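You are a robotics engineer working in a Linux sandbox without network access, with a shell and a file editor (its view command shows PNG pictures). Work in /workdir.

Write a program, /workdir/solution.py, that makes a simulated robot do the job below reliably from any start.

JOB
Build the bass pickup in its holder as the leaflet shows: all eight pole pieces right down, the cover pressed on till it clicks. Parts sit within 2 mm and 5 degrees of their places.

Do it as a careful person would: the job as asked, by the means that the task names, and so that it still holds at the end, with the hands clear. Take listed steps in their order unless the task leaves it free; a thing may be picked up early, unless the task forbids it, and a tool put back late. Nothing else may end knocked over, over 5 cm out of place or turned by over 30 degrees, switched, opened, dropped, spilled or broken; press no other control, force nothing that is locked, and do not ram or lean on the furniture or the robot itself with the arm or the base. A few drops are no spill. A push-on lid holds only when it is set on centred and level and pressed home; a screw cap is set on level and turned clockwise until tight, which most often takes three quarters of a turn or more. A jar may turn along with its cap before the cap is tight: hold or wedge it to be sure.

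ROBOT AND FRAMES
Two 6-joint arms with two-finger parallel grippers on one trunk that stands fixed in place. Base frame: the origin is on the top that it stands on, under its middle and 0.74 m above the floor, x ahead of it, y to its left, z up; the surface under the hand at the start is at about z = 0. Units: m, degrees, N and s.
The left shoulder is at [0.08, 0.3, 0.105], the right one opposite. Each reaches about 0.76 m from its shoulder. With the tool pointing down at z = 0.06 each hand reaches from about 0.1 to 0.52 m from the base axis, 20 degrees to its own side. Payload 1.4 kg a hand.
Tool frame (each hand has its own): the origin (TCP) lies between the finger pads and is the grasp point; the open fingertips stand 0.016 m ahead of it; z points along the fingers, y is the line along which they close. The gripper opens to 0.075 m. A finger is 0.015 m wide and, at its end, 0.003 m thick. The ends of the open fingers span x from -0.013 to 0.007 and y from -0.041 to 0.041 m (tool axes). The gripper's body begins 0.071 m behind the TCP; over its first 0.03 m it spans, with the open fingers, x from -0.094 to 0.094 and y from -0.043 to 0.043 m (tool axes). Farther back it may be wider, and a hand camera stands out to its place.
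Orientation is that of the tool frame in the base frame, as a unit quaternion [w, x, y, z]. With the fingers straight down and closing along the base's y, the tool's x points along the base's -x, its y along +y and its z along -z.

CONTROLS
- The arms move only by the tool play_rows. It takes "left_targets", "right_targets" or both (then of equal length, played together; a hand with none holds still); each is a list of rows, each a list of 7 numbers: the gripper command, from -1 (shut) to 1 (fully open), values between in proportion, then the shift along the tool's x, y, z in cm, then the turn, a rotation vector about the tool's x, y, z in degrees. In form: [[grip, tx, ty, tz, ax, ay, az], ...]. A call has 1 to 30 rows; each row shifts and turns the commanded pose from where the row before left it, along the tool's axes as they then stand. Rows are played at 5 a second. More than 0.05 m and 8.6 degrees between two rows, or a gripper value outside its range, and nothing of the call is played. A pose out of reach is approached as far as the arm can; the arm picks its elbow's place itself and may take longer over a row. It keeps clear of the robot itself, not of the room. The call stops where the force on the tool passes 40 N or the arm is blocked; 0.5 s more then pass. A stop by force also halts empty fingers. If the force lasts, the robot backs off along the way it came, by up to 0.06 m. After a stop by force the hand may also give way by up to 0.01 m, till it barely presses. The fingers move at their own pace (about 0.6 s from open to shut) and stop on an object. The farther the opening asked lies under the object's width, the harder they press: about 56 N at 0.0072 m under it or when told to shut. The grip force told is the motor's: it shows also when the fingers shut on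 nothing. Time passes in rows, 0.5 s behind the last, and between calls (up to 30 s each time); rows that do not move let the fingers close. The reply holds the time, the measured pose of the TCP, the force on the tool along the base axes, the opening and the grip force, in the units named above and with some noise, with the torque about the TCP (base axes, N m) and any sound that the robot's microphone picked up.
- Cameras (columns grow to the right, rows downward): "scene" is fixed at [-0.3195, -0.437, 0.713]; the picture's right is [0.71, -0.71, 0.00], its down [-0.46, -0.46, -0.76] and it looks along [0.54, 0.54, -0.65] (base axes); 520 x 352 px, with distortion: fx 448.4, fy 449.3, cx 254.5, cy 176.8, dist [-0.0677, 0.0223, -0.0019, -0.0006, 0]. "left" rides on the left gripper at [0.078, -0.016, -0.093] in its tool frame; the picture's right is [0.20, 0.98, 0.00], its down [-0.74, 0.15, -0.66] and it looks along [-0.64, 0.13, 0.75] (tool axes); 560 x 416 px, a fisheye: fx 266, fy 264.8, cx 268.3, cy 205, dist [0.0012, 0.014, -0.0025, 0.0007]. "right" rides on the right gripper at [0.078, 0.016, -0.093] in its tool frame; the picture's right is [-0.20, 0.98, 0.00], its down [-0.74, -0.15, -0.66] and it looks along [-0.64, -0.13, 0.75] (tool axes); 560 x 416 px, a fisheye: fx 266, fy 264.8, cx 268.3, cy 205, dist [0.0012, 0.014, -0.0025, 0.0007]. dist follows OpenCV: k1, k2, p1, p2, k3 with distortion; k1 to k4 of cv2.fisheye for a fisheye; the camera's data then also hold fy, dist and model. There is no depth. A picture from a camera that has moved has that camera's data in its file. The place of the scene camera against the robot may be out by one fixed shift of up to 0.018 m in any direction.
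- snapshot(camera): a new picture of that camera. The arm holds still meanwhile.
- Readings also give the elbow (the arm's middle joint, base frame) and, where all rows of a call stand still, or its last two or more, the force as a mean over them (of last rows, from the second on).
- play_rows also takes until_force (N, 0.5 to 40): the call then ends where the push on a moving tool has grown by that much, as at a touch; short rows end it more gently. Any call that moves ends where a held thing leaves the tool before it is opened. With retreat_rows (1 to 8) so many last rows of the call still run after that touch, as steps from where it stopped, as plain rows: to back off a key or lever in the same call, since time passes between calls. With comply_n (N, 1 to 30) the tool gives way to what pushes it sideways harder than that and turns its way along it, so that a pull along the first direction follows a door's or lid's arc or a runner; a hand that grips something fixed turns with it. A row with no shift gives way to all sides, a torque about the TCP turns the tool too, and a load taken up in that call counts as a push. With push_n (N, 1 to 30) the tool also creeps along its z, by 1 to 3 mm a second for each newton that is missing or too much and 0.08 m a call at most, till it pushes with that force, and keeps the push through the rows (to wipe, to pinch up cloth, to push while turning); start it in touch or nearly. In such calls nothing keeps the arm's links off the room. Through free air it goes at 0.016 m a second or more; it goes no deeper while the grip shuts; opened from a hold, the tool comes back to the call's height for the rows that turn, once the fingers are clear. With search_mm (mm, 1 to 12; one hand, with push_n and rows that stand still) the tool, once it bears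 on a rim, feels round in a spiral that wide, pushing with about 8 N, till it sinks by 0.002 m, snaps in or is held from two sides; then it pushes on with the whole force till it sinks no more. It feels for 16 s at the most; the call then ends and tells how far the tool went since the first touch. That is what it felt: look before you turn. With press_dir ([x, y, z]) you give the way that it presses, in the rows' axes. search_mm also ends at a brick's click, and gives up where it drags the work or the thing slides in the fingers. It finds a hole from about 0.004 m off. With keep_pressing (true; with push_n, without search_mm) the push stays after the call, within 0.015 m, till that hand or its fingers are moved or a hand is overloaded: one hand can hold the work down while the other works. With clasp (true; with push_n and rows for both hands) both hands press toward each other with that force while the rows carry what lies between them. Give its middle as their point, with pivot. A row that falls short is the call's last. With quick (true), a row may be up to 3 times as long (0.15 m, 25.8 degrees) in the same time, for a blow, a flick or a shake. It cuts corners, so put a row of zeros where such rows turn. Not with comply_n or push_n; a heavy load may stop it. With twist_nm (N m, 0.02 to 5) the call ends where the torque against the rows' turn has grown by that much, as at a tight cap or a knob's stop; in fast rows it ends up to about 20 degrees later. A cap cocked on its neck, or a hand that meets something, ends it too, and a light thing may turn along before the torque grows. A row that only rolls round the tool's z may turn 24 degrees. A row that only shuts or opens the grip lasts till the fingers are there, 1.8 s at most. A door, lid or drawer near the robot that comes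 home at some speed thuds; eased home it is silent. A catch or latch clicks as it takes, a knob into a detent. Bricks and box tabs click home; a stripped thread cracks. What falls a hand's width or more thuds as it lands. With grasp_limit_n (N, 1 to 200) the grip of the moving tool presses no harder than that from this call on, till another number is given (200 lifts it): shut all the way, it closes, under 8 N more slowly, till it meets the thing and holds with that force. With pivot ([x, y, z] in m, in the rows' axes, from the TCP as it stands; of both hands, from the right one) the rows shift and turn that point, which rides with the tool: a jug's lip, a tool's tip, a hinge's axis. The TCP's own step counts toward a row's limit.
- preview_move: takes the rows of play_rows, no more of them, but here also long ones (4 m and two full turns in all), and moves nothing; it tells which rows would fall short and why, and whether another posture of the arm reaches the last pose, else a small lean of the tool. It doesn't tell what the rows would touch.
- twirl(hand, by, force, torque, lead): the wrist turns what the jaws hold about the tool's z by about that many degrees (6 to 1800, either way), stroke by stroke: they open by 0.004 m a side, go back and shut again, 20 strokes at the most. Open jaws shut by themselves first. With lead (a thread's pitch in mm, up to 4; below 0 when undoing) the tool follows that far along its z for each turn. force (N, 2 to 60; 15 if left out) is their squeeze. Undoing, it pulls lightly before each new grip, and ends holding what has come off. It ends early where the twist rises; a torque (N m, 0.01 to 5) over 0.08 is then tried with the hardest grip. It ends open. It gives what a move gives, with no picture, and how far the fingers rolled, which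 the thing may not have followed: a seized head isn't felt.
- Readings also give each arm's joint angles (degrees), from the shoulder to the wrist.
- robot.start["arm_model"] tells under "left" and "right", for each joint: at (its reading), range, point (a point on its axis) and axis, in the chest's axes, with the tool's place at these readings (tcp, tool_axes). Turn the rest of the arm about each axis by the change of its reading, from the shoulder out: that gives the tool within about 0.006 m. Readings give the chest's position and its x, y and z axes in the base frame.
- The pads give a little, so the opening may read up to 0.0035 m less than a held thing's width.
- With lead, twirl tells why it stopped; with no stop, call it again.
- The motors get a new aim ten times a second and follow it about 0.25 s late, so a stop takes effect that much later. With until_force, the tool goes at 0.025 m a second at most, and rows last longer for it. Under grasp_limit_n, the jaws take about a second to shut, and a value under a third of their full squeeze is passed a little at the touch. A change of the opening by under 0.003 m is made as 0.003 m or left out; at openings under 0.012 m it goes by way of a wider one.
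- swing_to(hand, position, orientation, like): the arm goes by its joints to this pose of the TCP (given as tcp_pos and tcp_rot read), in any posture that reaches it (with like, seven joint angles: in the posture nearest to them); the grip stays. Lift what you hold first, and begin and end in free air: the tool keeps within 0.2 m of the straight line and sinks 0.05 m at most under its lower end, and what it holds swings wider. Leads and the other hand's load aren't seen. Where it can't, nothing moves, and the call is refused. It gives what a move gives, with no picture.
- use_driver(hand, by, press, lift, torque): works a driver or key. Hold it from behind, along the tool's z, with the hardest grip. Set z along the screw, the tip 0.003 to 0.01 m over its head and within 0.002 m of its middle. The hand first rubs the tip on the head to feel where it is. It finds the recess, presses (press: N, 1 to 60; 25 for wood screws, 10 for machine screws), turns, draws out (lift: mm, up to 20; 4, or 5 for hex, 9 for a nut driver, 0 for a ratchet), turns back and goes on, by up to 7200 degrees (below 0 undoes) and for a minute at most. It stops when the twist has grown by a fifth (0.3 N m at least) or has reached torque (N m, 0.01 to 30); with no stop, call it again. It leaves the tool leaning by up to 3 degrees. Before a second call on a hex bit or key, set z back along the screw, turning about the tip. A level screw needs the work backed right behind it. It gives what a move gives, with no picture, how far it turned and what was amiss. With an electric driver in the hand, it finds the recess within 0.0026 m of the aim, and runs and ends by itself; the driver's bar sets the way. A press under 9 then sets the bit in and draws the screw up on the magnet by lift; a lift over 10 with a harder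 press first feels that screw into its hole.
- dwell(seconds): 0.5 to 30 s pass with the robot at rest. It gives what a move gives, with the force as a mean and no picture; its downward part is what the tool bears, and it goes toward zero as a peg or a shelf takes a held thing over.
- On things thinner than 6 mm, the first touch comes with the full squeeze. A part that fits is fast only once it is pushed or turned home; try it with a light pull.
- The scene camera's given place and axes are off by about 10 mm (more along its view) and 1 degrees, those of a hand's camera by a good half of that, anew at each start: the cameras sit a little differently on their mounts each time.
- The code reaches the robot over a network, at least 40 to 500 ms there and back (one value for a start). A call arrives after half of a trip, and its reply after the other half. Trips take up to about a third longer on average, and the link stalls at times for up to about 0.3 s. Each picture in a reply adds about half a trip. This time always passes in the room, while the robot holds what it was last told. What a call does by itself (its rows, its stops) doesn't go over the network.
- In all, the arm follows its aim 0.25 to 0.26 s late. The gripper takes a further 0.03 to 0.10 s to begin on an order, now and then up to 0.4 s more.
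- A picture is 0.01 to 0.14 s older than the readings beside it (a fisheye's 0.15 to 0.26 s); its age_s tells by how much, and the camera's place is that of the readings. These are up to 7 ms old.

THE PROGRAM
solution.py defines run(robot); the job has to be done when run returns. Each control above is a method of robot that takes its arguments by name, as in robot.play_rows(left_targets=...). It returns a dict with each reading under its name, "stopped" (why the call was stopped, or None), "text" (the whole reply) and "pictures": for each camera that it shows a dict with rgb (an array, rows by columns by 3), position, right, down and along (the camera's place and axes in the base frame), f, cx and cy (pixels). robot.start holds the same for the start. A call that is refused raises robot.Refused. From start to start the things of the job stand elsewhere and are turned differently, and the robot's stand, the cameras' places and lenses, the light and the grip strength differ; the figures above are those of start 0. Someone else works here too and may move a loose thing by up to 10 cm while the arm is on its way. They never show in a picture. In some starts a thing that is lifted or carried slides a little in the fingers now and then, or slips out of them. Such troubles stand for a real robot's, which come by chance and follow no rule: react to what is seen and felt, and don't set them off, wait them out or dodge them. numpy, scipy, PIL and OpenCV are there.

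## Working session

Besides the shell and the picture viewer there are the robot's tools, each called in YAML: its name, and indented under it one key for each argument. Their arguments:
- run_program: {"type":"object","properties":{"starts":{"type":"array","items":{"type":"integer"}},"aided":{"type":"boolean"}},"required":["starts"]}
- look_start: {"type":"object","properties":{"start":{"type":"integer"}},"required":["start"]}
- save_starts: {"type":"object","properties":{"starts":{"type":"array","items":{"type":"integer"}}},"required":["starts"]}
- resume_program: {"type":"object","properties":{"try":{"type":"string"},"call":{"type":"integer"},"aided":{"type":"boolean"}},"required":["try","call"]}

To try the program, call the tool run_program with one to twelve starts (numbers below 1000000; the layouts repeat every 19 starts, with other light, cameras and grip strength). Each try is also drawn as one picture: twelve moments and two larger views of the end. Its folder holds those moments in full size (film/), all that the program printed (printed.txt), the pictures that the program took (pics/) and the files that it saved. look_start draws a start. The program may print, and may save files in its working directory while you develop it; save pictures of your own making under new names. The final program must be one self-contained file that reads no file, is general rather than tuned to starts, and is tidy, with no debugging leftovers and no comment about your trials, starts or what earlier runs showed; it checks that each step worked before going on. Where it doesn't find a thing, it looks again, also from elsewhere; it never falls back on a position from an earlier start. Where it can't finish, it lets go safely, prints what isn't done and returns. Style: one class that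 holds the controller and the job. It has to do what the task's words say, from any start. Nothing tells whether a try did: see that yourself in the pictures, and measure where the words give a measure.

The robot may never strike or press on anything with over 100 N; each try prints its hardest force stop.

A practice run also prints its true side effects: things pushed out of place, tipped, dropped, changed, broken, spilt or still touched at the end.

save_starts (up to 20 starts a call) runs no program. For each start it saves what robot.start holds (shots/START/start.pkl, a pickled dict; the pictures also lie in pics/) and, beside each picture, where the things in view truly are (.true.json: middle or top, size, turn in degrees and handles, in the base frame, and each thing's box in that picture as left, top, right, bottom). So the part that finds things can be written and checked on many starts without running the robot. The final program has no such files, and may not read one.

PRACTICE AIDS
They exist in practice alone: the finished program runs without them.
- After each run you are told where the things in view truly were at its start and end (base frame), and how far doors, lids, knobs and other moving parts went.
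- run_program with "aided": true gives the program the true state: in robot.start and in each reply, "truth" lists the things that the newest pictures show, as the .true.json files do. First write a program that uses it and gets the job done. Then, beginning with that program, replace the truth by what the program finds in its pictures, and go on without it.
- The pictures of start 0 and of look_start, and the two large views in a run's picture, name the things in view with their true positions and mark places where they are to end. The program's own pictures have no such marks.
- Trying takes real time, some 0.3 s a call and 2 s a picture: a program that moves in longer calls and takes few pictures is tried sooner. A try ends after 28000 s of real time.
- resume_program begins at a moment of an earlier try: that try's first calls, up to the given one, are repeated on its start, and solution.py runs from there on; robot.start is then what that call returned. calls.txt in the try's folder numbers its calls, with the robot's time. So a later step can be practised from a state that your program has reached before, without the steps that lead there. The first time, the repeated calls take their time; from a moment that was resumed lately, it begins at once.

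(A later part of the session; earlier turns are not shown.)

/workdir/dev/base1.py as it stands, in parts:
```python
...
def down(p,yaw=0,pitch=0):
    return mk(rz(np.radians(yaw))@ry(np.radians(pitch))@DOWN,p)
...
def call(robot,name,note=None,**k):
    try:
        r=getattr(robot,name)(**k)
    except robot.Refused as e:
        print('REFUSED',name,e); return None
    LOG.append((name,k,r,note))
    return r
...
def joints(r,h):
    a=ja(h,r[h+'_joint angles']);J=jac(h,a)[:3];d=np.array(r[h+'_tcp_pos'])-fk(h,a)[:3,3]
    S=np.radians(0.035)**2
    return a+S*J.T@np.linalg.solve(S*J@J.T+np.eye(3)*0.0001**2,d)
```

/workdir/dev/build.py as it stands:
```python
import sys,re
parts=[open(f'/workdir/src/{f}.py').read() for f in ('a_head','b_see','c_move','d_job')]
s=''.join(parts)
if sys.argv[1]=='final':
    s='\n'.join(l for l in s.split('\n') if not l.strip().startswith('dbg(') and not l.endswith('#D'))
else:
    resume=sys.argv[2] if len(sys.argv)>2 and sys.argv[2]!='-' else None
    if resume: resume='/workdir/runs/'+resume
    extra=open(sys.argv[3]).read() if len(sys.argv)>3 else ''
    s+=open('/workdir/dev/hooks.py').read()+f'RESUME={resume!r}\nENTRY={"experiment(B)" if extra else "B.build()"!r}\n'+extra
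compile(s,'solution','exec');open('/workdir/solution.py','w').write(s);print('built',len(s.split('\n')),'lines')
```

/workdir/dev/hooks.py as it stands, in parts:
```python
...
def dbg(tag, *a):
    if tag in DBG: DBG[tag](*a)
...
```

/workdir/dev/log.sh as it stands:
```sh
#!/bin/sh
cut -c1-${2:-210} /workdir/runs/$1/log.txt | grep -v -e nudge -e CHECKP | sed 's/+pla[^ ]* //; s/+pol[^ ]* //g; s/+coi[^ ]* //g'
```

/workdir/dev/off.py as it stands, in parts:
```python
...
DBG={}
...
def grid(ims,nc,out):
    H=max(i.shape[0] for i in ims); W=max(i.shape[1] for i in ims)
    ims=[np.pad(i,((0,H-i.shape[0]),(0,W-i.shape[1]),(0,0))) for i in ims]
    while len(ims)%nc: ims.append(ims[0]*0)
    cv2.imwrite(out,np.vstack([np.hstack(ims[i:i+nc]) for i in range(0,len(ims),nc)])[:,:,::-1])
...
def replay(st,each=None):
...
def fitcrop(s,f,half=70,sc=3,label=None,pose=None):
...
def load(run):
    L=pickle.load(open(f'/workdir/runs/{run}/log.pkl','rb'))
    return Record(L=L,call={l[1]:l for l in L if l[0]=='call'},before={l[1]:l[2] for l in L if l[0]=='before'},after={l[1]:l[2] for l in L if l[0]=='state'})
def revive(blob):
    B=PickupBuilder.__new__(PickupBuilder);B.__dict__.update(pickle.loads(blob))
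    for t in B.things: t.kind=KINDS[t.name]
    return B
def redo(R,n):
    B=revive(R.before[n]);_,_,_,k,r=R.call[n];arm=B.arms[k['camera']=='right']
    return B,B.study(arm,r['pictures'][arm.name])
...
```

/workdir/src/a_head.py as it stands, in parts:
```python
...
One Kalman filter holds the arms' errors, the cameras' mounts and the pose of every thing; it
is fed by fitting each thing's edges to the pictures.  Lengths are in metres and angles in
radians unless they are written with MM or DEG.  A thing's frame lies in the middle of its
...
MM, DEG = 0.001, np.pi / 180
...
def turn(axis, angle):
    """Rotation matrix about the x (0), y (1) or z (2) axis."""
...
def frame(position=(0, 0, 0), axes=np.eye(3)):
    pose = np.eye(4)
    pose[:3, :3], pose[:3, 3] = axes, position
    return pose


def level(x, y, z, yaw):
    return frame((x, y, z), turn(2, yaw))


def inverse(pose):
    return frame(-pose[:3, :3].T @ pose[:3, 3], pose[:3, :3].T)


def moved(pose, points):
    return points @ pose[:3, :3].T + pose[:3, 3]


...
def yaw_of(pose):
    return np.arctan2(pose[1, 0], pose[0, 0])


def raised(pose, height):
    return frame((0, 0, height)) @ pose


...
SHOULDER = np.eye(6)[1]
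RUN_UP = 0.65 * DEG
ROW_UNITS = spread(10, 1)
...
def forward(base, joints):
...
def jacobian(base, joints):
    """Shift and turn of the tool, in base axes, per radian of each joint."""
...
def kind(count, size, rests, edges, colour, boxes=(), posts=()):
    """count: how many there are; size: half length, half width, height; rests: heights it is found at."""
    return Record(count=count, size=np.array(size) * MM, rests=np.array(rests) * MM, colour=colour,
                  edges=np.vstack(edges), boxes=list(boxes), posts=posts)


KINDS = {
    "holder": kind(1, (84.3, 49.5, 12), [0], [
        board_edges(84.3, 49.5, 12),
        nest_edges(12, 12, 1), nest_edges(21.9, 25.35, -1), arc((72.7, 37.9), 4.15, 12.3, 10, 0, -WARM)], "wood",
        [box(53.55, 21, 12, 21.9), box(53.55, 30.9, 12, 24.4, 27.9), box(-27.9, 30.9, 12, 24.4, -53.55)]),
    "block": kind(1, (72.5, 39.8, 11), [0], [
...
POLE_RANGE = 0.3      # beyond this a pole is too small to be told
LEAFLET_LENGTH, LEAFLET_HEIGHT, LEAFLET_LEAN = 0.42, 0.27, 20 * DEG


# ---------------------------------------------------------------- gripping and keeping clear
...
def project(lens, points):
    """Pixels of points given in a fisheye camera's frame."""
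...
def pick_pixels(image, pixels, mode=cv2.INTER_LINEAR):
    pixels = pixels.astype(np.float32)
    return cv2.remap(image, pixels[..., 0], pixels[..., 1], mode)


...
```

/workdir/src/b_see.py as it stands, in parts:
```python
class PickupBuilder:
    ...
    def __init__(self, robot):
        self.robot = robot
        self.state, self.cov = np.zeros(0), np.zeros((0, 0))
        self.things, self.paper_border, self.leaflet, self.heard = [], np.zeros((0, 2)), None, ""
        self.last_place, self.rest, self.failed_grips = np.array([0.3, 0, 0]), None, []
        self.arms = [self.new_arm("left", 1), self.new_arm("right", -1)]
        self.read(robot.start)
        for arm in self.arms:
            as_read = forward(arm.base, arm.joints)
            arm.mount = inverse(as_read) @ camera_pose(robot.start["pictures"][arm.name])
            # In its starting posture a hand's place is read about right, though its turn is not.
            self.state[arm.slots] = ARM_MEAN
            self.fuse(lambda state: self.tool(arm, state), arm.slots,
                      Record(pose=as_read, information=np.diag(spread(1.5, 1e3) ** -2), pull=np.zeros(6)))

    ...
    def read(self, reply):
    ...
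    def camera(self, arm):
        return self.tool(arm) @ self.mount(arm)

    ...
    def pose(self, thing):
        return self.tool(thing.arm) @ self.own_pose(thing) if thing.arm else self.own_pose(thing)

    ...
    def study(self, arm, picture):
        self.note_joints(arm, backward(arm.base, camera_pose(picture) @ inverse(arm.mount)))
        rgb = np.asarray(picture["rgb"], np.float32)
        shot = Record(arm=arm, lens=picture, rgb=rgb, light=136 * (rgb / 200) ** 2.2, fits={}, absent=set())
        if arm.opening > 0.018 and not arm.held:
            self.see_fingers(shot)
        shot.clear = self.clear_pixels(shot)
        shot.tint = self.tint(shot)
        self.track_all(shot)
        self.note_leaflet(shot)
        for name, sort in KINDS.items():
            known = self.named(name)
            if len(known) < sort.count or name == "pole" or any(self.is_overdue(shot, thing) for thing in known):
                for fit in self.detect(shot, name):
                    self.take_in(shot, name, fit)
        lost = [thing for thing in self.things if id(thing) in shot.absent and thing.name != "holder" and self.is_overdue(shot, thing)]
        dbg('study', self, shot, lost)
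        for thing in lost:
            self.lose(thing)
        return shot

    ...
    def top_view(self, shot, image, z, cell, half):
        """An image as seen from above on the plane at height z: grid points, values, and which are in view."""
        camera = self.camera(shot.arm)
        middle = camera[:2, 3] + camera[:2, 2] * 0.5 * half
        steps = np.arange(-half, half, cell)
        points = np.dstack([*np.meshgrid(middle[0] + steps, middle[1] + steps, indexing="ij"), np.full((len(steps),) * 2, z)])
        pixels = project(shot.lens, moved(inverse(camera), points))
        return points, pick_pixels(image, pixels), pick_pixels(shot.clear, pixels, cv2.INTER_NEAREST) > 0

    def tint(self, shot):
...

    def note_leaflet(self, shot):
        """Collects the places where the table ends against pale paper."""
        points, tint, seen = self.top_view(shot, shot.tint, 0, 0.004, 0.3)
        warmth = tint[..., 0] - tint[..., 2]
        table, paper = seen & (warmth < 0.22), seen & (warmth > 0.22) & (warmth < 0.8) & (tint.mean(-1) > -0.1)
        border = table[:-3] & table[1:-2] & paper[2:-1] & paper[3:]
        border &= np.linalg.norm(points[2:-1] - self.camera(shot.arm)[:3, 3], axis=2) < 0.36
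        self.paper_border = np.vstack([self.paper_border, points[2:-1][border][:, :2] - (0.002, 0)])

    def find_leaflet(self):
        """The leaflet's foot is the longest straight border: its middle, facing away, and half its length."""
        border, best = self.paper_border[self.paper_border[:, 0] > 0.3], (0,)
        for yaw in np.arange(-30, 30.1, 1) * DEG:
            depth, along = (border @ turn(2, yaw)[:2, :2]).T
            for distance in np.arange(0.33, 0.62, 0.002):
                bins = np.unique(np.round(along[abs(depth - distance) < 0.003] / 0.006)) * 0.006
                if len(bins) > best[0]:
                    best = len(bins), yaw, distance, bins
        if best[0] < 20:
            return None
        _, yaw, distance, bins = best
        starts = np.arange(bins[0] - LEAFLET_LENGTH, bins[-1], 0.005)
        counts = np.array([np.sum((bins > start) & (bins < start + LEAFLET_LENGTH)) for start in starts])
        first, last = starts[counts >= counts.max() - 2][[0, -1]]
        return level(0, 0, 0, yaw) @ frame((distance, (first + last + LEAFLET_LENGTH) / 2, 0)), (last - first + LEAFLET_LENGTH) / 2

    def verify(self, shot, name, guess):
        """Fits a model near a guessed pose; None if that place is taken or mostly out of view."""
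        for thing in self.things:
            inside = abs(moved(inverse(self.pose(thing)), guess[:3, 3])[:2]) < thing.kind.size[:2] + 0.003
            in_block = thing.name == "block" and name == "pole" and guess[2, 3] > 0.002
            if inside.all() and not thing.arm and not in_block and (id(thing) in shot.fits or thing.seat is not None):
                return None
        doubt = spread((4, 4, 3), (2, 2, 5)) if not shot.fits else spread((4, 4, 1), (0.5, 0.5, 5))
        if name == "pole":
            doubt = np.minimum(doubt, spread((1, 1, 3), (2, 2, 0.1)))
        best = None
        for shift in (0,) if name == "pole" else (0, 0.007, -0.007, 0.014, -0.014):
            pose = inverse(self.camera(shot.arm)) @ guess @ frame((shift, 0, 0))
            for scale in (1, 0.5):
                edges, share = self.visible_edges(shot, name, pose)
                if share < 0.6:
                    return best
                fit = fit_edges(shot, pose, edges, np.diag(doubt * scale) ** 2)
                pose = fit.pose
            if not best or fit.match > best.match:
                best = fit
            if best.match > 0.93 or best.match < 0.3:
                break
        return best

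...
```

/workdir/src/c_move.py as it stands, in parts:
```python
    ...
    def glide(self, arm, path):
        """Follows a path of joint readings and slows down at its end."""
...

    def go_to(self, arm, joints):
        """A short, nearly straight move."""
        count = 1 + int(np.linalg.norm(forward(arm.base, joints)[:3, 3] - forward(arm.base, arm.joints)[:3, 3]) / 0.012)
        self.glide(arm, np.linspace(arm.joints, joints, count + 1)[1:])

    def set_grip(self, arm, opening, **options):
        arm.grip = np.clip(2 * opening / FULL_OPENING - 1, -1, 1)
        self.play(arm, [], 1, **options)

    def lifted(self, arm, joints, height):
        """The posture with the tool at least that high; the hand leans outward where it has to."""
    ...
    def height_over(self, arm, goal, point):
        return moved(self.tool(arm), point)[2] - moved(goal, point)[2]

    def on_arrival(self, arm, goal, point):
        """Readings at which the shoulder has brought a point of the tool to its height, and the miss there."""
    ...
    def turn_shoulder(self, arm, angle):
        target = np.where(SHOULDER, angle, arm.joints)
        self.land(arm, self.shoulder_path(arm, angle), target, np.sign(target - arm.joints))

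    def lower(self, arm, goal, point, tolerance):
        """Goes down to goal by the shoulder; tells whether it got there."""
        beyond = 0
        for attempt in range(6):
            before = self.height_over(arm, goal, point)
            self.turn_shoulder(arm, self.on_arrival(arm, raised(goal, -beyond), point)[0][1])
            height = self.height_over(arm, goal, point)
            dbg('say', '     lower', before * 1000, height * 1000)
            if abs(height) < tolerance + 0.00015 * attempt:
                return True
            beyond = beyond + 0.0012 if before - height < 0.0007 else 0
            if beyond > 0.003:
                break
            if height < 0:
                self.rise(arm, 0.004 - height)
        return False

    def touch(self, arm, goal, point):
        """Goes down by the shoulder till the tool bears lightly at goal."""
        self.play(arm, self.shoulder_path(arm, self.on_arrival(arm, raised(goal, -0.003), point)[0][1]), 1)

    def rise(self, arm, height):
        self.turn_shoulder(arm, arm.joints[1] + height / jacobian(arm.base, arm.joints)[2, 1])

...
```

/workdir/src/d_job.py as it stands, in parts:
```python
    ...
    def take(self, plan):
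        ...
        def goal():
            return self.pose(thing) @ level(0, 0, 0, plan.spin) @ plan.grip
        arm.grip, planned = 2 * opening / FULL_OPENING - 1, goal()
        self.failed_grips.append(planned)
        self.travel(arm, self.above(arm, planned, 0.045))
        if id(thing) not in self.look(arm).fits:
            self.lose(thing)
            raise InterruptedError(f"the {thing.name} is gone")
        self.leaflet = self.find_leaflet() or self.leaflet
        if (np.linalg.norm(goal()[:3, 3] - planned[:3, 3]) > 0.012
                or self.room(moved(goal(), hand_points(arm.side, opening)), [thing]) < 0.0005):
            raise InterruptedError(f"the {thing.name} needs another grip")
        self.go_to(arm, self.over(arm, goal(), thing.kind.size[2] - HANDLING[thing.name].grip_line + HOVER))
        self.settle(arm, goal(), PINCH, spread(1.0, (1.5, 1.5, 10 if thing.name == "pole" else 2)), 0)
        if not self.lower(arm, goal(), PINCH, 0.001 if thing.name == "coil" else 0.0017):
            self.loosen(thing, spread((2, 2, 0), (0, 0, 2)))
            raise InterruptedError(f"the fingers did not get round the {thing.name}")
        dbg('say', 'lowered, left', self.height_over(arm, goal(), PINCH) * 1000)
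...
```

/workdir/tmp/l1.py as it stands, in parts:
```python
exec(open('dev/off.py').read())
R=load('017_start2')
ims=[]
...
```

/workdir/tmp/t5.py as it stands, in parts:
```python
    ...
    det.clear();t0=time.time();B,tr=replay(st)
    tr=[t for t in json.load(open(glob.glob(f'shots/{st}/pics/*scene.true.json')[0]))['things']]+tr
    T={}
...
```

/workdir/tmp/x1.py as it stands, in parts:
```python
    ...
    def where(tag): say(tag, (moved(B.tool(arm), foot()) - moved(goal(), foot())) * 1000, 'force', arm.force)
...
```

```bash
cd /workdir; python3 - <<'EOF'
def sub(f,a,b,n=1):
    s=open(f).read(); assert s.count(a)>=1,(f,a); open(f,'w').write(s.replace(a,b) if n==0 else s.replace(a,b,n))
def between(f,a,b,new):
    s=open(f).read(); i=s.index(a); j=s.index(b,i); open(f,'w').write(s[:i]+new+s[j:])
A,Bf,C,D='src/a_head.py','src/b_see.py','src/c_move.py','src/d_job.py'
sub(A,'LEAFLET_LENGTH, LEAFLET_HEIGHT, LEAFLET_LEAN = 0.42, 0.27, 20 * DEG\n','''LEAFLET_LENGTH, LEAFLET_HEIGHT, LEAFLET_LEAN = 0.42, 0.27, 20 * DEG
GROUND = np.dstack([*np.mgrid[0.3:0.72:0.004, -0.56:0.56:0.004], np.zeros((105, 280))])      # where the leaflet may stand
''')
sub(Bf,'''        self.things, self.paper_border, self.leaflet, self.heard = [], np.zeros((0, 2)), None, ""
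''','''        self.things, self.leaflet, self.heard = [], None, ""
        self.bare_table, self.paper_border = np.zeros((2, *GROUND.shape[:2]), bool)
''')
sub(Bf,'''        self.note_leaflet(shot)
        for name''','''        for name''')
sub(Bf,'''        lost = [thing for''','''        self.note_leaflet(shot)
        lost = [thing for''')
sub(Bf,'''        pixels = project(shot.lens, moved(inverse(camera), points))
        return points, pick_pixels(image, pixels), pick_pixels(shot.clear, pixels, cv2.INTER_NEAREST) > 0
''','''        return points, *self.sample(shot, image, points)

    def sample(self, shot, image, points):
        pixels = project(shot.lens, moved(inverse(self.camera(shot.arm)), points))
        return pick_pixels(image, pixels), pick_pixels(shot.clear, pixels, cv2.INTER_NEAREST) > 0
''')
between(Bf,'    def note_leaflet(self','    def verify(self','''    def note_leaflet(self, shot):
        """Collects the places where the table lies bare, and those where it ends against pale paper."""
        tint, seen = self.sample(shot, shot.tint, GROUND)
        seen &= np.linalg.norm(GROUND - self.camera(shot.arm)[:3, 3], axis=2) < 0.38
        warmth, lightness = tint[..., 0] - tint[..., 2], tint.mean(-1)
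        table, paper = seen & (warmth < 0.22), seen & (warmth > 0.22) & (warmth < 0.8) & (lightness > -0.35)
        for thing in self.things:
            paper &= (abs(moved(inverse(self.pose(thing)), GROUND)[..., :2]) > thing.kind.size[:2] + 0.015).any(2)
        self.bare_table |= table & (warmth < 0.12) & (abs(lightness) < 0.4)
        self.paper_border[2:-1] |= table[:-3] & table[1:-2] & paper[2:-1] & paper[3:]
        self.leaflet = self.find_leaflet()

    def find_leaflet(self):
        """The leaflet's foot is the longest straight border; gives its middle, facing away, and half its length.

        Where its ends were not seen, it is taken to be as long as it may be."""
        depths, bins = np.arange(0.33, 0.66, 0.002), np.arange(-0.6, 0.6, 0.006)

        def tally(cells, yaw):
            return np.histogram2d(*(GROUND[cells] @ turn(2, yaw)).T[:2], (depths, bins))[0]
        best = (0,)
        for yaw in np.arange(-30, 30.1) * DEG:
            counts = tally(self.paper_border, yaw)
            lines = counts[:-2] + counts[1:-1] + counts[2:] > 0
            row = lines.sum(1).argmax()
            if lines[row].sum() > best[0]:
                best = lines[row].sum(), yaw, row, lines[row]
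        if best[0] < 18:
            return None
        _, yaw, row, border = best
        bare_behind = tally(self.bare_table, yaw)[row + 5:row + 17].sum(0) > 5
        merit = np.convolve(np.where(bare_behind, -1, border), np.ones(round(LEAFLET_LENGTH / 0.006)), "valid")
        first, last = bins[np.flatnonzero(merit >= merit.max() - 2)[[0, -1]]]
        middle = level(0, 0, 0, yaw) @ frame((depths[row], (first + last + LEAFLET_LENGTH) / 2, 0))
        return middle, (last - first + LEAFLET_LENGTH) / 2

''')
sub(D,'        self.leaflet = self.find_leaflet() or self.leaflet\n','')
sub(D,'        self.leaflet = self.find_leaflet()\n','')
s=open('dev/off.py').read()
s=s.replace("    for t in B.things: t.kind=KINDS[t.name]\n    return B","    for t in B.things: t.kind=KINDS[t.name]\n    if not hasattr(B,'bare_table'): B.bare_table,B.paper_border=np.zeros((2,*GROUND.shape[:2]),bool)\n    return B")
open('dev/off.py','w').write(s)
EOF
cat > tmp/l2.py <<'EOF'
exec(open('dev/off.py').read())
print(GROUND.shape)
def rep(B,st):
    u=[u for u in json.load(open(glob.glob(f'shots/{st}/pics/*scene.true.json')[0]))['things'] if u['name']=='leaflet'][0];y=u['yaw']*DEG+np.pi/2
    if np.cos(y)<0: y+=np.pi
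    lf=B.leaflet
    if not lf: return 'None'
    p=moved(inverse(level(*u['centre'][:2],0,y)),lf[0][:3,3])[:2]*1000
    return '%.0f %.0f° [%.0f %.0f]'%(p[0]+96.5,((yaw_of(lf[0])-y)/DEG+180)%360-180,p[1]-lf[1]*1000+210,p[1]+lf[1]*1000-210)
if sys.argv[1]=='0':
    R=load('017_start2');g=None
    for n in sorted(R.before):
        B=revive(R.before[n])
        if g: B.bare_table,B.paper_border=g
        k,r=R.call[n][3:];arm=B.arms[k['camera']=='right'];B.study(arm,r['pictures'][arm.name]);g=B.bare_table,B.paper_border
        print(n,rep(B,2),flush=True)
        if n>60: break
D={}
for st in range(int(sys.argv[1]),19,2):
    o=[]
    B,_=replay(st,lambda B,s,k:o.append(rep(B,st)))
    print(st,' | '.join(o[3::2]+o[-1:]),flush=True)
    D[st]={k:v for k,v in B.__dict__.items() if k!='robot'}
pickle.dump(D,open(f'tmp/surveyed{sys.argv[1]}.pkl','wb'))
EOF
export OMP_NUM_THREADS=1; (python3 tmp/l2.py 0 > tmp/p0.txt 2>&1 & python3 tmp/l2.py 1 > tmp/p1.txt 2>&1; wait); cat tmp/p0.txt tmp/p1.txt
```

```text
(105, 280, 3)
4 None
6 None
8 None
10 2 0° [-75 9]
13 2 0° [-75 9]
15 2 0° [-75 9]
17 2 0° [-69 9]
19 1 1° [-25 5]
21 1 1° [-25 5]
28 1 1° [-25 5]
31 2 0° [-15 3]
42 2 0° [-15 3]
44 2 0° [-15 3]
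46 2 0° [-15 3]
49 2 0° [-15 3]
58 2 0° [-15 3]
61 2 0° [-15 3]
0 7 0° [-9 15] | 2 -1° [-10 14] | 2 -1° [-4 14] | 2 -1° [-4 8] | 2 -1° [-4 8] | 2 -1° [-4 8]
2 None | 3 1° [-13 11] | 2 0° [-15 9] | 2 0° [-15 9] | 2 0° [-15 9] | 2 0° [-15 9]
4 3 0° [-58 86] | 1 -1° [-19 5] | 1 -1° [-19 5] | 1 -1° [-19 5] | 1 -1° [-13 11] | 1 -1° [-13 11]
6 None | 3 0° [-10 14] | 3 0° [-10 14] | 3 0° [-10 14] | 3 0° [-10 8] | 3 0° [-10 8]
8 None | -1 0° [-11 31] | 1 0° [-5 37] | 1 0° [-5 13] | 1 0° [-5 13] | 1 0° [-5 13]
10 None | -4 -1° [-10 14] | -2 1° [-12 6] | -2 1° [-12 6] | 1 1° [-12 12] | 1 1° [-12 12]
12 -0 -1° [-7 23] | 1 0° [-29 7] | 1 0° [-29 7] | 1 0° [-29 7] | 1 0° [-5 7] | 1 0° [-5 7]
14 2 1° [-28 98] | -0 0° [-19 5] | -0 0° [-19 5] | -0 0° [-19 5] | -0 0° [-13 11] | -0 0° [-13 11]
16 None | 2 0° [-29 19] | 2 -1° [-38 4] | 2 -1° [-38 4] | 3 -1° [-8 4] | 3 -1° [-8 4]
18 None | -5 -2° [-11 13] | 2 0° [-6 6] | 2 0° [-6 6] | 2 0° [-6 6] | 2 0° [-6 6]
(105, 280, 3)
1 1 -1° [-20 160] | 0 -1° [-26 10] | 0 -1° [-26 10] | 0 -1° [-26 10] | 0 -1° [-8 10] | 0 -1° [-8 10]
3 2 0° [-0 234] | 0 -1° [-27 15] | 0 -1° [-27 15] | 0 -1° [-27 15] | 1 -1° [-3 21] | 1 -1° [-3 21]
5 None | 1 0° [-43 23] | 1 0° [-43 23] | 1 0° [-43 23] | 1 0° [-19 17] | 1 0° [-19 17]
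7 None | 2 -1° [-10 14] | 2 -1° [-10 14] | 2 -1° [-10 14] | 2 0° [-13 5] | 2 0° [-13 5]
9 -18 -3° [-28 -4] | -1 0° [-46 -4] | -1 0° [-46 2] | -1 0° [-46 2] | -1 0° [-22 8] | -1 0° [-22 8]
11 None | 2 1° [-9 15] | 2 1° [-9 15] | 2 1° [-9 15] | 2 0° [-12 18] | 2 0° [-12 18]
13 None | 1 -1° [-11 19] | 1 -1° [-11 19] | 1 -1° [-11 19] | 1 -1° [-5 7] | 1 -1° [-5 7]
15 None | 2 0° [-10 206] | 2 0° [-10 200] | 2 0° [-10 200] | 2 0° [-10 8] | 2 0° [-10 8]
17 -8 -2° [-22 2] | 1 1° [-19 5] | 1 1° [-19 5] | 1 1° [-19 5] | 1 1° [-13 5] | 1 1° [-13 5]
```

```bash
cd /workdir; sed -n '/^ 28 /,/^ 38 /p' runs/017_start2/log.txt | cut -c1-200; cat dev/land.py; python3 dev/land.py 017_start2 26 38
```

```text
 28    look left *pla:0.66/3 [T-E [0.37 0.73 0.77] tilt 1/0.9] 
 30      settle 0 [ 0.92 -0.54 -0.    0.1  -0.03 -0.16] h 0.4
 31    look left *pla:0.72/5 [T-E [ 1.09  0.47 -0.26] tilt 0/0.1] 
 32      settle 0 [ 1.19 -0.38 -0.   -0.03 -0.04  0.03] h 0.6
 33        nudge [ 0.    0.    0.   -0.23  0.21  0.  ] err [ 0.03 -0.02 -0.02  0.18  0.02 -0.  ]
 34      settle 1 [-0.14  0.64 -0.    0.15  0.34 -0.06] h 6.9
 35        nudge [ 0.    0.    0.    0.15  0.   -0.2 ] err [ 0.01  0.03 -0.06  0.34  0.   -0.2 ]
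 35      settle 2 [-0.67  1.41 -0.    0.36  0.5  -0.04] h 6.5
 36        nudge [ 0.    0.    0.    0.36  0.   -0.24] err [-0.02 -0.01  0.03 -0.12 -0.01  0.16]
 36      settle 3 [ 0.35 -0.58 -0.   -0.09  0.19  0.34] h 6.8
 37 touch: depth 0.795 miss [ 0.92  0.06  0.   -0.05  0.22  0.45] force [-1.9  3.4  1.9]
 38 pressed: depth [ 0.63 -0.57  2.89] force [ 1.1 -0.9 11.4]
exec(open('/workdir/dev/off.py').read())
R=load(sys.argv[1]);lo,hi=int(sys.argv[2]),int(sys.argv[3])
B=revive(R.before[min(R.before)]);aims={}
for n in sorted(R.call):
    _,_,name,k,r=R.call[n]
    if name=='snapshot': continue
    if name=='swing_to':
        arm=B.arms[k['hand']=='right'];w,x,y,z=k['orientation'];aims[arm.name]=frame(k['position'],Rotation.from_quat([x,y,z,w]).as_matrix());B.read(r);continue
    if name!='play_rows': continue
    arm=B.arms['right_targets' in k]
    if arm.name not in aims: aims[arm.name]=revive(R.before[min(R.before)]).arms['right_targets' in k].aim
    T=aims[arm.name];cs=[backward(arm.base,T)];q0=arm.joints.copy()
    for row in k[arm.name+'_targets']: T=T@from_twist(np.array(row[1:])*spread(10,1));cs.append(backward(arm.base,T))
    aims[arm.name]=T;B.read(r)
    if lo<=n<=hi and len(cs)>3: print(n,'rows',len(cs)-1,'moved',((arm.joints-q0)/DEG).round(1),'c-q',(cs[-2]-arm.joints)/DEG,'t',r['time_s'])
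26 rows 9 moved [-0.3 -6.1 -0.1  0.1  0.1  0.1] c-q [ 0.02 -1.    0.29 -0.47 -0.49 -0.52] t 63.0
27 rows 23 moved [ -9.5  55.1 -56.4   5.7   1.3  32. ] c-q [-0.52  0.84  0.93 -1.3   1.1   0.87] t 68.2
29 rows 9 moved [-0.2 -0.2  4.2 -5.  -0.2 -0.3] c-q [-0.4  -2.37  0.6  -1.15 -0.75 -0.88] t 71.0
30 rows 5 moved [-0.  -0.   0.  -0.1  0.  -0. ] c-q [-0.26 -2.67 -0.21 -0.35 -0.43 -0.39] t 72.6
32 rows 5 moved [-0.  -0.1  0.  -0.  -0.  -0.1] c-q [-0.21 -2.67 -0.31 -0.35 -0.32 -0.43] t 74.6
33 rows 7 moved [-0.   0.   0.  -0.4  0.2  0. ] c-q [-0.28 -0.22 -0.22 -1.13 -0.95 -0.4 ] t 76.6
34 rows 5 moved [-0.  -1.  -0.   0.  -0.   0.1] c-q [-0.28 -1.9  -0.18 -0.41 -0.39 -0.51] t 78.2
35 rows 7 moved [-0.   0.   0.1 -0.2 -0.   0. ] c-q [-0.28  0.16 -0.27 -0.89 -0.4  -1.  ] t 80.2
36 rows 7 moved [ 0.  -0.  -0.   0.5  0.  -0.4] c-q [-0.32  0.21 -0.17 -1.26 -0.41 -0.69] t 82.2
37 rows 5 moved [-0.1  1.2  0.1 -0.1 -0.   0. ] c-q [-0.2   1.81 -0.27 -0.35 -0.4  -0.4 ] t 83.8
38 rows 6 moved [ 0.2  0.3  0.1 -0.1 -0.1  0.1] c-q [-0.15  2.77  1.96 -1.21 -0.57 -0.08] t 85.6
```

```bash
cd /workdir; cat > dev/ed.py <<'EOF'
def sub(f,a,b,n=1):
    s=open(f).read(); assert s.count(a)>=1,(f,a); open(f,'w').write(s.replace(a,b) if n==0 else s.replace(a,b,n))
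def between(f,a,b,new):
    s=open(f).read(); i=s.index(a); j=s.index(b,i) if b else len(s); open(f,'w').write(s[:i]+new+s[j:])
A,Bf,C,D='/workdir/src/a_head.py','/workdir/src/b_see.py','/workdir/src/c_move.py','/workdir/src/d_job.py'
EOF
python3 - <<'EOF'
exec(open('dev/ed.py').read())
sub(A,'RUN_UP = 0.65 * DEG','RUN_UP, SHOULDER_STEP = 0.65 * DEG, 1.3 * DEG      # a shorter step may not break a joint loose')
between(C,'    def go_to(self','    def set_grip','''    def go_to(self, arm, joints):
        """A short, nearly straight move that ends with the shoulder going down."""
        count = 1 + int(np.linalg.norm(forward(arm.base, joints)[:3, 3] - forward(arm.base, arm.joints)[:3, 3]) / 0.012)
        path = np.linspace(arm.joints, joints, count + 1)[1:]
        if joints[1] - arm.joints[1] < SHOULDER_STEP:
            path = np.vstack([path, joints])
            path[:-1, 1] = min(joints[1], arm.joints[1]) - SHOULDER_STEP
        self.glide(arm, path)

''')
between(C,'    def lower(self','    def touch(self','''    def lower(self, arm, goal, point, tolerance):
        """Goes down to goal by the shoulder; tells whether it got there."""
        beyond = 0
        for attempt in range(5):
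            if attempt:
                self.rise(arm, 0)
            self.turn_shoulder(arm, self.on_arrival(arm, raised(goal, -beyond), point)[0][1])
            height = self.height_over(arm, goal, point)
            dbg('say', '     lower', height * 1000)
            if abs(height) < tolerance + 0.0002 * attempt:
                return True
            if height > 0.0035 and attempt:
                break
            beyond += 0.4 * np.clip(height, -0.002, 0.002)
        return False

''')
sub(C,'''        self.turn_shoulder(arm, arm.joints[1] + height / jacobian(arm.base, arm.joints)[2, 1])''','''        self.turn_shoulder(arm, arm.joints[1] - max(SHOULDER_STEP, -height / jacobian(arm.base, arm.joints)[2, 1]))''')
EOF
python3 dev/build.py dev
```

```text
built 1577 lines
```

run_program:
  starts: [2]
  aided: true

```text
start 2: the program ran to its end; ended at 544 s after 266 calls; force stops 0; side effects: none; picture: runs/018_start2/film.png
truly, at the start (base frame, m): pickup baseplate middle [0.197, 0.218, 0.023], turned -112.0 degrees; pickup coil middle [0.4, 0.178, 0.007], turned -46.0 degrees; pickup coil middle [0.416, 0.016, 0.007], turned -92.0 degrees; pole piece middle [0.211, -0.093, 0.011], turned 28.0 degrees; pole piece middle [0.173, -0.027, 0.011], turned -35.0 degrees; pole piece middle [0.208, -0.207, 0.011], turned 153.0 degrees; pole piece middle [0.319, -0.319, 0.011], turned -43.0 degrees; pole piece middle [0.319, -0.126, 0.015], turned -90.0 degrees; pole piece middle [0.319, -0.162, 0.015], turned -90.0 degrees; pole piece middle [0.368, -0.23, 0.011], turned -91.0 degrees; pole piece middle [0.235, -0.174, 0.011], turned 82.0 degrees; pickup cover middle [0.418, -0.189, 0.009], turned -93.0 degrees; pole block middle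 [0.297, -0.18, 0.006], turned -90.0 degrees; plate rest middle [0.197, 0.218, 0.009], turned -112.0 degrees; leaflet middle [0.599, -0.06, 0.133], turned -81.0 degrees
truly, at the end (base frame, m): pickup baseplate middle [0.312, 0.025, 0.027], turned -90.0 degrees; pickup coil middle [0.323, 0.024, 0.032], turned -90.0 degrees; pickup coil middle [0.299, 0.024, 0.032], turned -90.0 degrees; pole piece middle [0.3, -0.004, 0.036], turned -19.0 degrees; pole piece middle [0.299, 0.053, 0.036], turned 36.0 degrees; pole piece middle [0.323, 0.053, 0.036], turned -33.0 degrees; pole piece middle [0.323, 0.015, 0.036], turned -31.0 degrees; pole piece middle [0.323, 0.034, 0.036], turned -91.0 degrees; pickup cover middle [0.312, 0.025, 0.034], turned 90.0 degrees; plate rest middle [0.197, 0.218, 0.009], turned -112.0 degrees; pole block middle [0.299, -0.178, 0.006], turned -90.0 degrees
Going on after a setback: the coil is gone.
Going on after a setback: the pole is gone.
Going on after a setback: a move was cut short.
Going on after a setback: the cover is gone.
```

```bash
cd /workdir; dev/log.sh 018_start2 190 | sed 's/\[T-E[^]]*\][^]]*\]//g'
```

```text
  4    look right  
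  6    look right  
  8    look right  
 10    look right  
 13    look left  
 15    look left  
 17    look left  
 19    look left  
 19 survey ['block', 'cover', 'pole', 'pole', 'pole', 'pole', 'pole', 'pole', 'holder', 'coil', 'pole', 'pole', 'coil', 'plate']
 19 === fill plate left lean 5.000 cost 1.255 [0.2  0.22 0.02] [0.31 0.02 0.02]
 21    look left  
 22      settle 0 [ 0.74 -1.36 -0.03 -0.56  0.17  0.31] h 11.4
 23      settle 1 [ 0.21 -0.8  -0.02 -0.38  0.37 -0.11] h 11.3
 24      lower 0.449
 24 lowered, left 0.449
 25 in hand [ 1.16  0.13 -0.44 -0.51 -0.36 -0.34] opening 0.053
 28    look left *pla:0.67/0  
 29      settle 0 [ 1.88  0.26 -0.    0.26 -0.24  0.14] h 4.0
 30      settle 1 [ 1.17 -0.07 -0.    0.24 -0.13  0.07] h 4.1
 31    look left *pla:0.55/2  
 31      settle 0 [ 0.14 -0.41 -0.    0.07 -0.13  0.18] h 3.8
 32 touch: depth 2.042 miss [ 1.51  0.55  0.    0.28 -0.19  0.16] force [-3.2  3.8  1.4]
 33 pressed: depth [1.68 0.06 3.9 ] force [-0.5  0.1 10. ]
 37    look left  
 37 seated [-0.26 -0.19  0.67 -0.02  0.3  -0.21]
 37 === fill coil left lean 10.000 cost 1.108 [0.4  0.18 0.  ] [0.3  0.02 0.02]
 39    look left coi:0.01/2  LOST ['coil']
 39 SETBACK the coil is gone
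 39 === fill coil left lean 5.000 cost 1.663 [0.41 0.02 0.  ] [0.3  0.02 0.02]
 41    look left hol:0.87/13  
 42      settle 0 [-0.18  0.06 -0.    0.19  0.05 -0.16] h 11.1
 43      lower -3.025
 45      lower 2.221
 47      lower -0.081
 47 lowered, left -0.081
 48 in hand [ 0.03 -0.31 -0.13 -0.07  0.22 -0.28] opening 0.021
 51    look left *coi:0.79/3  
 52      settle 0 [ 0.59 -0.42 -0.   -0.06 -0.    0.02] h 3.3
 53    look left *coi:0.80/0  
 53      settle 0 [ 0.05 -0.18 -0.   -0.17 -0.05  0.05] h 3.2
 54 touch: depth 4.248 miss [1.32 0.86 0.   0.02 0.08 0.16] force [-2.5  2.   1.1]
 55 pressed: depth [ 1.94 -0.34  7.75] force [-0.6  1.   8.7]
 59    look left  
 59 seated [-0.3  -0.2  -0.08  0.03 -0.11  0.04]
 61    look left  
 61 === fill coil left lean 5.000 cost 0.866 [ 0.36  0.22 -0.  ] [0.32 0.02 0.02]
 63    look left  
 64      settle 0 [ 0.74  1.17 -0.   -0.12 -0.23  0.02] h 8.7
 65      settle 1 [ 0.18 -1.08 -0.   -0.65 -0.09  0.1 ] h 8.8
 66      settle 2 [ 0.31  0.04 -0.   -0.27 -0.17  0.68] h 8.6
 67      lower 0.295
 67 lowered, left 0.295
 68 in hand [ 0.3   0.18 -0.21 -0.12 -0.23  0.67] opening 0.021
 71    look left *coi:0.88/5   
 72      settle 0 [ 0.79  0.68 -0.    0.15  0.19  0.12] h 3.8
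 73    look left *coi:0.85/1  
 73      settle 0 [ 0.06  0.27 -0.   -0.01  0.18  0.11] h 3.7
 74 touch: depth 3.102 miss [ 1.04  0.13  0.    0.1   0.07 -0.01] force [-1.9  0.6  2.1]
 75 pressed: depth [2.23 0.53 4.16] force [ 1.6 -0.5  9.4]
 79    look left  
 79 seated [-0.23 -0.02  0.34  0.1   0.14 -0.09]
 79 === fill pole left lean 5.000 cost 1.136 [ 0.17 -0.03 -0.  ] [0.3  0.05 0.03]
 81    look left  
 82      settle 0 [ 0.63  0.62 -0.01 -0.2  -0.2  -0.25] h 16.2
 83      lower 0.760
 83 lowered, left 0.760
 84 in hand [-0.58  0.86 -0.77  0.12 -0.07 -0.  ] opening 0.008
 87    look left *pol:0.87/1  
 88      settle 0 [-0.26 -0.13 -0.    0.25  0.31  0.16] h 5.4
 89    look left *pol:0.83/0  
 89      settle 0 [ 0.38  0.33 -0.    0.25  0.08  0.32] h 5.1
 90      settle 1 [ 0.54  0.35 -0.    0.06  0.21  0.41] h 5.4
 91      settle 2 [-0.08 -0.06 -0.   -0.07  0.33  0.28] h 5.3
 92 touch: depth 1.503 miss [-0.08 -0.06  0.    0.04  0.32  0.35] force [-2.8  2.3  1.9]
 93 pressed: depth [ 0.28  0.01 13.17] force [ 0.1 -1.3  4.6]
 97    look left  
 97 seated [ 0.11  0.23  1.64 -0.22  0.04 -0.32]
 97 === fill pole right lean 5.000 cost 1.455 [ 0.32 -0.32 -0.  ] [ 0.3  -0.    0.02]
100    look right pol:0.44/10  
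100 SETBACK the pole is gone
100 === fill pole right lean 5.000 cost 1.197 [ 0.21 -0.09  0.  ] [ 0.3  -0.    0.02]
102    look right  
103      settle 0 [ 0.2   1.2   0.   -0.    0.1  -0.07] h 13.8
104      settle 1 [ 0.3   0.62 -0.   -0.12  0.09  0.65] h 13.9
105      lower 0.276
105 lowered, left 0.276
106 in hand [ 0.36 -0.09 -0.28  0.14  0.21  0.  ] opening 0.008
109    look right *pol:0.77/1   
110      settle 0 [ 1.47 -0.08 -0.   -0.06 -0.17 -0.21] h 4.9
111      settle 1 [-0.3   0.12 -0.    0.27  0.46  1.71] h 4.9
112    look right *pol:0.72/1  
112      settle 0 [-0.41  0.1  -0.    0.25  0.43  1.64] h 4.6
113 touch: depth 3.700 miss [-0.17 -0.54 -0.    0.17  0.45  1.59] force [-2.  -3.6  0.6]
114 pressed: depth [ 0.43  0.37 13.15] force [1.4 1.3 7.9]
118    look right  
118 seated [-0.01 -0.02  0.02 -0.06  0.01 -1.59]
118 === fill pole right lean 10.000 cost 1.740 [ 0.21 -0.21  0.  ] [0.3  0.02 0.02]
120    look right +pla:0.17/0  
121    >> right hand out of reach, approached as far as the arm can: row 3 (row 3: the arm would meet the robot's body; short by 0.015 m and 1.0 degrees)
122 SETBACK a move was cut short
122 === fill pole right lean 10.000 cost 1.632 [ 0.32 -0.32  0.  ] [0.3  0.02 0.02]
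124    look right  
125      settle 0 [-0.2   0.43  0.    0.03  0.27  0.02] h 13.3
126      lower 0.477
126 lowered, left 0.477
127 in hand [-0.64 -0.24 -0.59 -0.24  0.28 -0.  ] opening 0.008
130    look right *pol:0.85/2   
131      settle 0 [ 0.24  1.24  0.    0.25 -0.21  0.26] h 5.1
132      settle 1 [  0.15  -0.93   0.    -0.74  -0.66 -10.73] h 4.8
133    look right *pol:0.51/1  
133      settle 0 [ -0.69  -1.29   0.    -1.01  -0.43 -10.8 ] h 5.0
134      settle 1 [ 0.11  0.27  0.   -0.36 -0.26 -4.9 ] h 4.9
135 touch: depth 4.076 miss [ 0.21  0.06  0.   -0.38 -0.22 -4.94] force [-1.9 -3.3  1. ]
136 pressed: depth [ 0.37  0.96 13.02] force [0.5 0.4 7.8]
140    look right  
140 seated [-0.15 -0.05 -0.51  0.02 -0.05  5.  ]
140 === fill pole right lean 10.000 cost 1.886 [ 0.21 -0.21 -0.  ] [0.3  0.03 0.02]
142    look right  
143      settle 0 [ 0.54  0.25  0.   -0.05 -0.06 -0.03] h 14.9
144      lower 0.908
144 lowered, left 0.908
145 in hand [ 0.21 -0.19 -0.85 -0.12  0.22 -0.  ] opening 0.008
148    look right *pol:0.70/1  
149      settle 0 [-1.36  2.15  0.    0.12  0.07  0.33] h 4.7
150      settle 1 [ 0.02  0.05 -0.   -0.59 -0.54 -3.24] h 4.6
151    look right *pol:0.61/1  
151      settle 0 [-0.63 -0.55  0.   -0.79 -0.43 -3.18] h 4.8
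152      settle 1 [ 0.96 -0.38  0.   -0.69 -0.64 -0.81] h 4.9
153      settle 2 [ 0.01 -0.2   0.   -0.63 -0.4  -2.11] h 4.9
154 touch: depth 2.416 miss [ 0.32 -0.01  0.   -0.57 -0.45 -2.12] force [-2.4 -3.9  1.1]
155 pressed: depth [ 0.6   1.24 12.96] force [1.7 2.3 6.7]
159    look right  
159 seated [-0.11  0.13 -0.33 -0.19 -0.02  1.86]
159 === fill pole right lean 5.000 cost 1.614 [ 0.23 -0.17  0.  ] [ 0.32 -0.    0.03]
161    look right pol:0.54/2  
162      settle 0 [-0.1  -0.05  0.   -0.1   0.32 -0.59] h 13.7
163      lower 0.019
163 lowered, left 0.019
164 in hand [-0.13  0.01 -0.02 -0.11  0.3  -0.  ] opening 0.008
167    look right *pol:0.69/0  
168      settle 0 [-1.43  0.8   0.   -0.07  0.24  0.13] h 4.2
169      settle 1 [ 0.3   0.22 -0.   -0.4  -0.24 -0.6 ] h 4.2
170    look right *pol:0.95/0  
170      settle 0 [ 0.21  0.24 -0.   -0.31 -0.14 -0.58] h 4.4
171 touch: depth 2.309 miss [ 0.13 -0.51 -0.   -0.39 -0.02 -0.64] force [-3.3 -4.6  0.7]
172 pressed: depth [ 0.56 -0.14 13.08] force [-1.6 -1.6  4.2]
176    look right  
176 seated [-0.17 -0.28 -0.43  0.18 -0.12  0.47]
176 === fill pole right lean 10.000 cost 1.916 [ 0.37 -0.23 -0.  ] [0.32 0.03 0.03]
178    look right pol:0.50/2  
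179      settle 0 [ 0.08  1.22  0.   -0.08  0.11  0.13] h 14.2
180      settle 1 [ 0.23  0.1   0.   -0.25  0.1   1.58] h 14.3
181      lower -0.035
181 lowered, left -0.035
182 in hand [ 0.03  0.05  0.02 -0.26  0.12 -0.  ] opening 0.008
185    look right *pol:0.91/1  
186      settle 0 [-0.13  1.3  -0.    0.09 -0.09  0.05] h 4.6
187      settle 1 [ 0.03 -0.29 -0.   -0.19 -0.07  1.49] h 4.8
188    look right *pol:0.93/0  
188      settle 0 [ 0.53 -0.04 -0.   -0.05  0.04  1.45] h 4.8
189      settle 1 [-1.06  0.74 -0.    0.16  0.39  1.92] h 4.6
190      settle 2 [ 0.1  -0.14 -0.   -0.07  0.07  1.67] h 4.6
191 touch: depth 3.316 miss [-0.36 -0.39 -0.   -0.19  0.06  1.72] force [-2.2 -2.   1.6]
192 pressed: depth [-0.32 -0.06 12.98] force [1.7 2.1 5.8]
196    look right  
196 seated [-0.18 -0.24 -0.78  0.21 -0.08 -1.77]
196 === fill pole right lean 5.000 cost 2.526 [ 0.32 -0.16  0.  ] [0.32 0.02 0.03]
198    look right  
199      settle 0 [-0.08  0.09  0.    0.02 -0.06  0.08] h 15.3
200      lower 0.353
200 lowered, left 0.353
201 in hand [-0.36 -0.4  -0.35 -0.01  0.04 -0.  ] opening 0.008
204    look right *pol:0.39/3  [T-E [ 0.54  0.1  -0.22] ti
205      settle 0 [ 0.76  0.77  0.    0.06 -0.17  0.08] h 5.3
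206    look right *pol:0.54/1  
206      settle 0 [ 0.24  0.37  0.    0.09 -0.08  0.06] h 5.2
207 touch: depth 5.727 miss [-0.39  0.33  0.   -0.14 -0.02  0.16] force [-4.5 -5.1 -0.4]
208 pressed: depth [ 0.29  1.09 12.73] force [-1.3  0.   4.8]
212    look right  
212 seated [-0.05  0.05  0.02  0.05  0.02 -0.17]
212 === fill pole right lean 10.000 cost 2.721 [ 0.32 -0.13  0.  ] [0.32 0.05 0.02]
214    look right blo:1.00/37 pol:0.63/13 [T-E [ 0.34 -0.43  0.69] til
215      settle 0 [ 0.59 -0.73  0.   -0.   -0.   -0.15] h 14.9
216      lower 0.027
216 lowered, left 0.027
217 in hand [ 0.08 -0.47 -0.02  0.03  0.01  0.  ] opening 0.008
220    look right *pol:0.67/3  [T
221      settle 0 [-2.13  0.63 -0.   -0.03  0.19 -0.03] h 5.5
222      settle 1 [ 0.14  0.15 -0.   -0.03 -0.19  1.46] h 5.4
223    look right *pol:0.60/0  
223      settle 0 [-0.82 -0.32  0.   -0.11 -0.14  1.45] h 5.3
224      settle 1 [ 0.13  0.7  -0.    0.13 -0.15  3.11] h 5.3
225      settle 2 [-0.06  0.09 -0.   -0.12 -0.23  1.7 ] h 5.3
226 touch: depth 1.294 miss [ 0.24  0.07 -0.   -0.04 -0.13  1.62] force [-2.3 -5.3  2.4]
227 pressed: depth [1.5  1.31 9.72] force [-0.1  0.4  2.2]
231    look right  
231 seated [-0.12  0.34 -0.61 -0.26  0.03 -1.7 ]
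231 === fill cover right lean 5.000 cost 2.189 [ 0.42 -0.19  0.  ] [0.31 0.03 0.02]
233    look right blo:1.00/40 cov:0.50/9  
233 SETBACK the cover is gone
235    look right  
237    look right  
240    look right  
240 === fill cover right lean 5.000 cost 3.174 [ 0.42 -0.19 -0.  ] [0.31 0.03 0.02]
242    look right  
243      settle 0 [ 0.63  0.87 -0.   -0.03 -0.01  0.06] h 14.2
244      settle 1 [ 0.37  0.5  -0.   -0.3  -0.07  0.84] h 14.5
245      lower 0.220
245 lowered, left 0.220
246 in hand [-0.26  0.27 -0.28  0.03 -0.31  0.81] opening 0.052
250    look right *cov:0.53/3   
251      settle 0 [ 1.59  0.19  0.   -0.09 -0.18 -0.05] h 2.4
252      settle 1 [-0.61 -0.51  0.   -0.19  0.32  0.  ] h 2.3
253    look right *cov:0.37/0  
253      settle 0 [-1.06 -1.12  0.   -0.13  0.43 -0.06] h 2.2
254      settle 1 [1.21 1.61 0.   0.36 0.02 0.14] h 2.7
255      settle 2 [ 0.33  0.69 -0.    0.14  0.15 -0.04] h 2.6
256      settle 3 [-0.2   0.46 -0.    0.06  0.23 -0.  ] h 2.5
257 touch: depth 2.969 miss [-0.19  0.65  0.    0.09  0.22  0.01] force [-2.5 -2.9  0.9]
258 pressed: depth [ 1.05  1.09 13.24] force [-0.4 -0.4  7.2]
259 pressed: depth 15 [ 0.62  1.4  14.8 ] force [ 3.3  3.8 19.1]
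260    >> heard: snap
260 pressed: depth 25 [ 2.68  1.88 18.31] force [-1.  -1.2 25.9]
261 pressed: depth 32 [ 3.48  2.45 23.16] force [ 1.9  3.1 34.7]
265    look right +cov:0.62/15  
265 seated [ 0.67  0.02 -0.12  0.13  0.86  0.01]
266 real 840.393 cpu 37.299 pics 64
```

View /workdir/runs/018_start2/film.png

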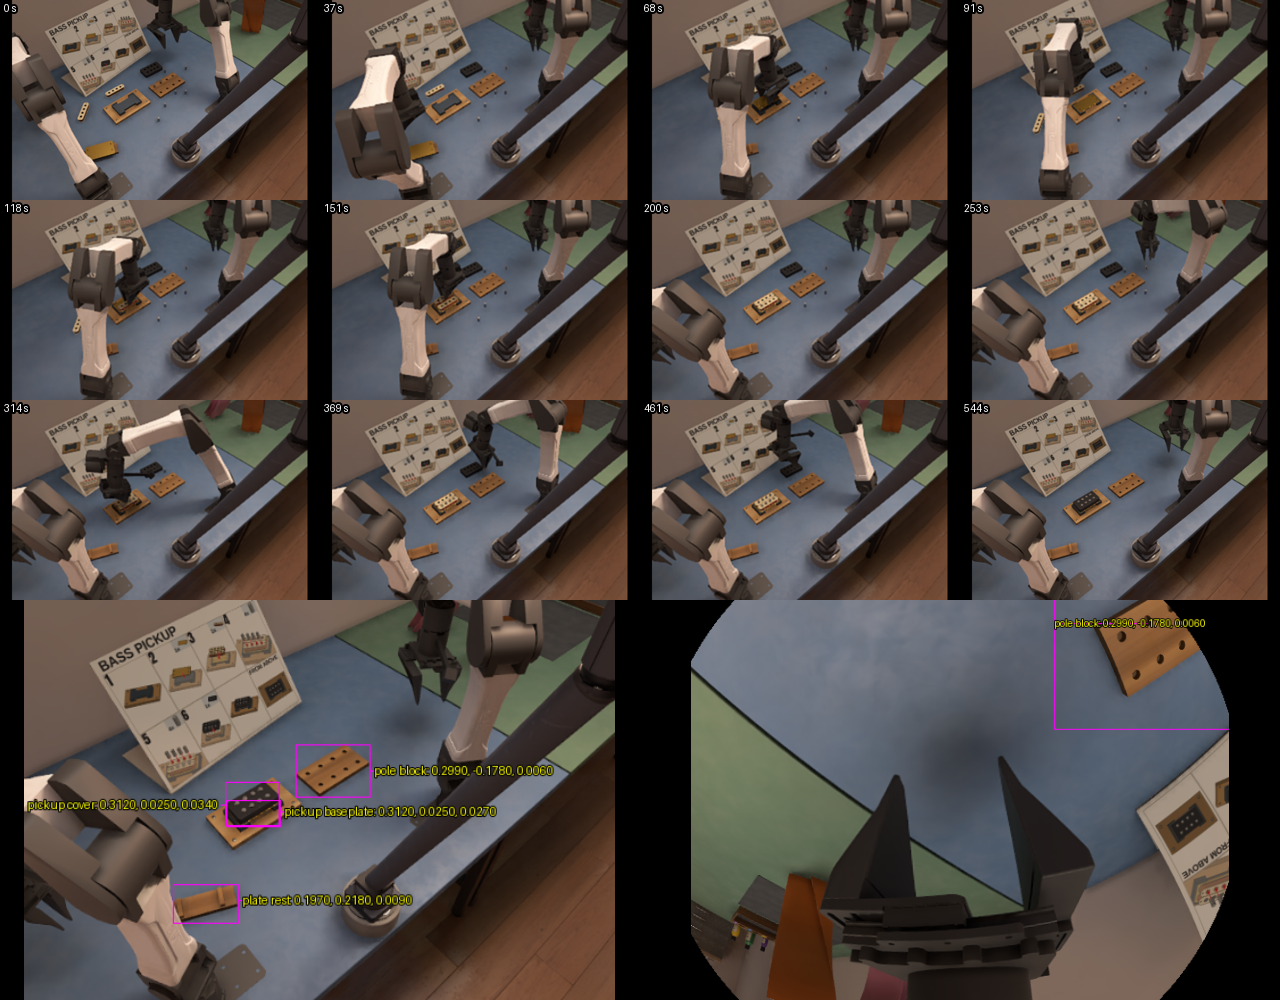

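```bash
cd /workdir; cat > tmp/c1.py <<'EOF'
exec(open('dev/off.py').read())
R=load('018_start2');ims=[]
for n in (120,121):
    r=R.call[n+(n==120)*-1][4];print(n,r['right_joint angles'],r['right_tcp_pos'],r['right_tcp_rot'])
for n,name in ((233,'cover'),(242,'cover'),(250,'cover'),(253,'cover'),(265,'cover'),(100,'pole')):
    fits=[]
    DBG['track']=lambda B,s,t,f:t.name==name and fits.append(f)
    B,s=redo(R,n)
    f=fits[0] if name=='cover' else min(fits,key=lambda f:np.linalg.norm(f.pose[:3,3]))
    s.rgb=255*(s.rgb/255)**0.6
    ims.append(fitcrop(s,f,half=135,sc=2,label='%d %.2f'%(n,f.match)))
grid(ims,3,'tmp/a.png')
EOF
python3 tmp/c1.py
```

```text
120 [32.2, -21.0, 0.0, 132.3, 59.0, 87.8, -11.8] [0.2082, -0.2099, 0.0741] [0.079, -0.374, 0.923, 0.034]
121 [32.2, -25.0, 0.0, 135.1, 55.6, 87.7, -11.7] [0.2109, -0.2078, 0.073] [0.12, -0.373, 0.919, 0.041]
```

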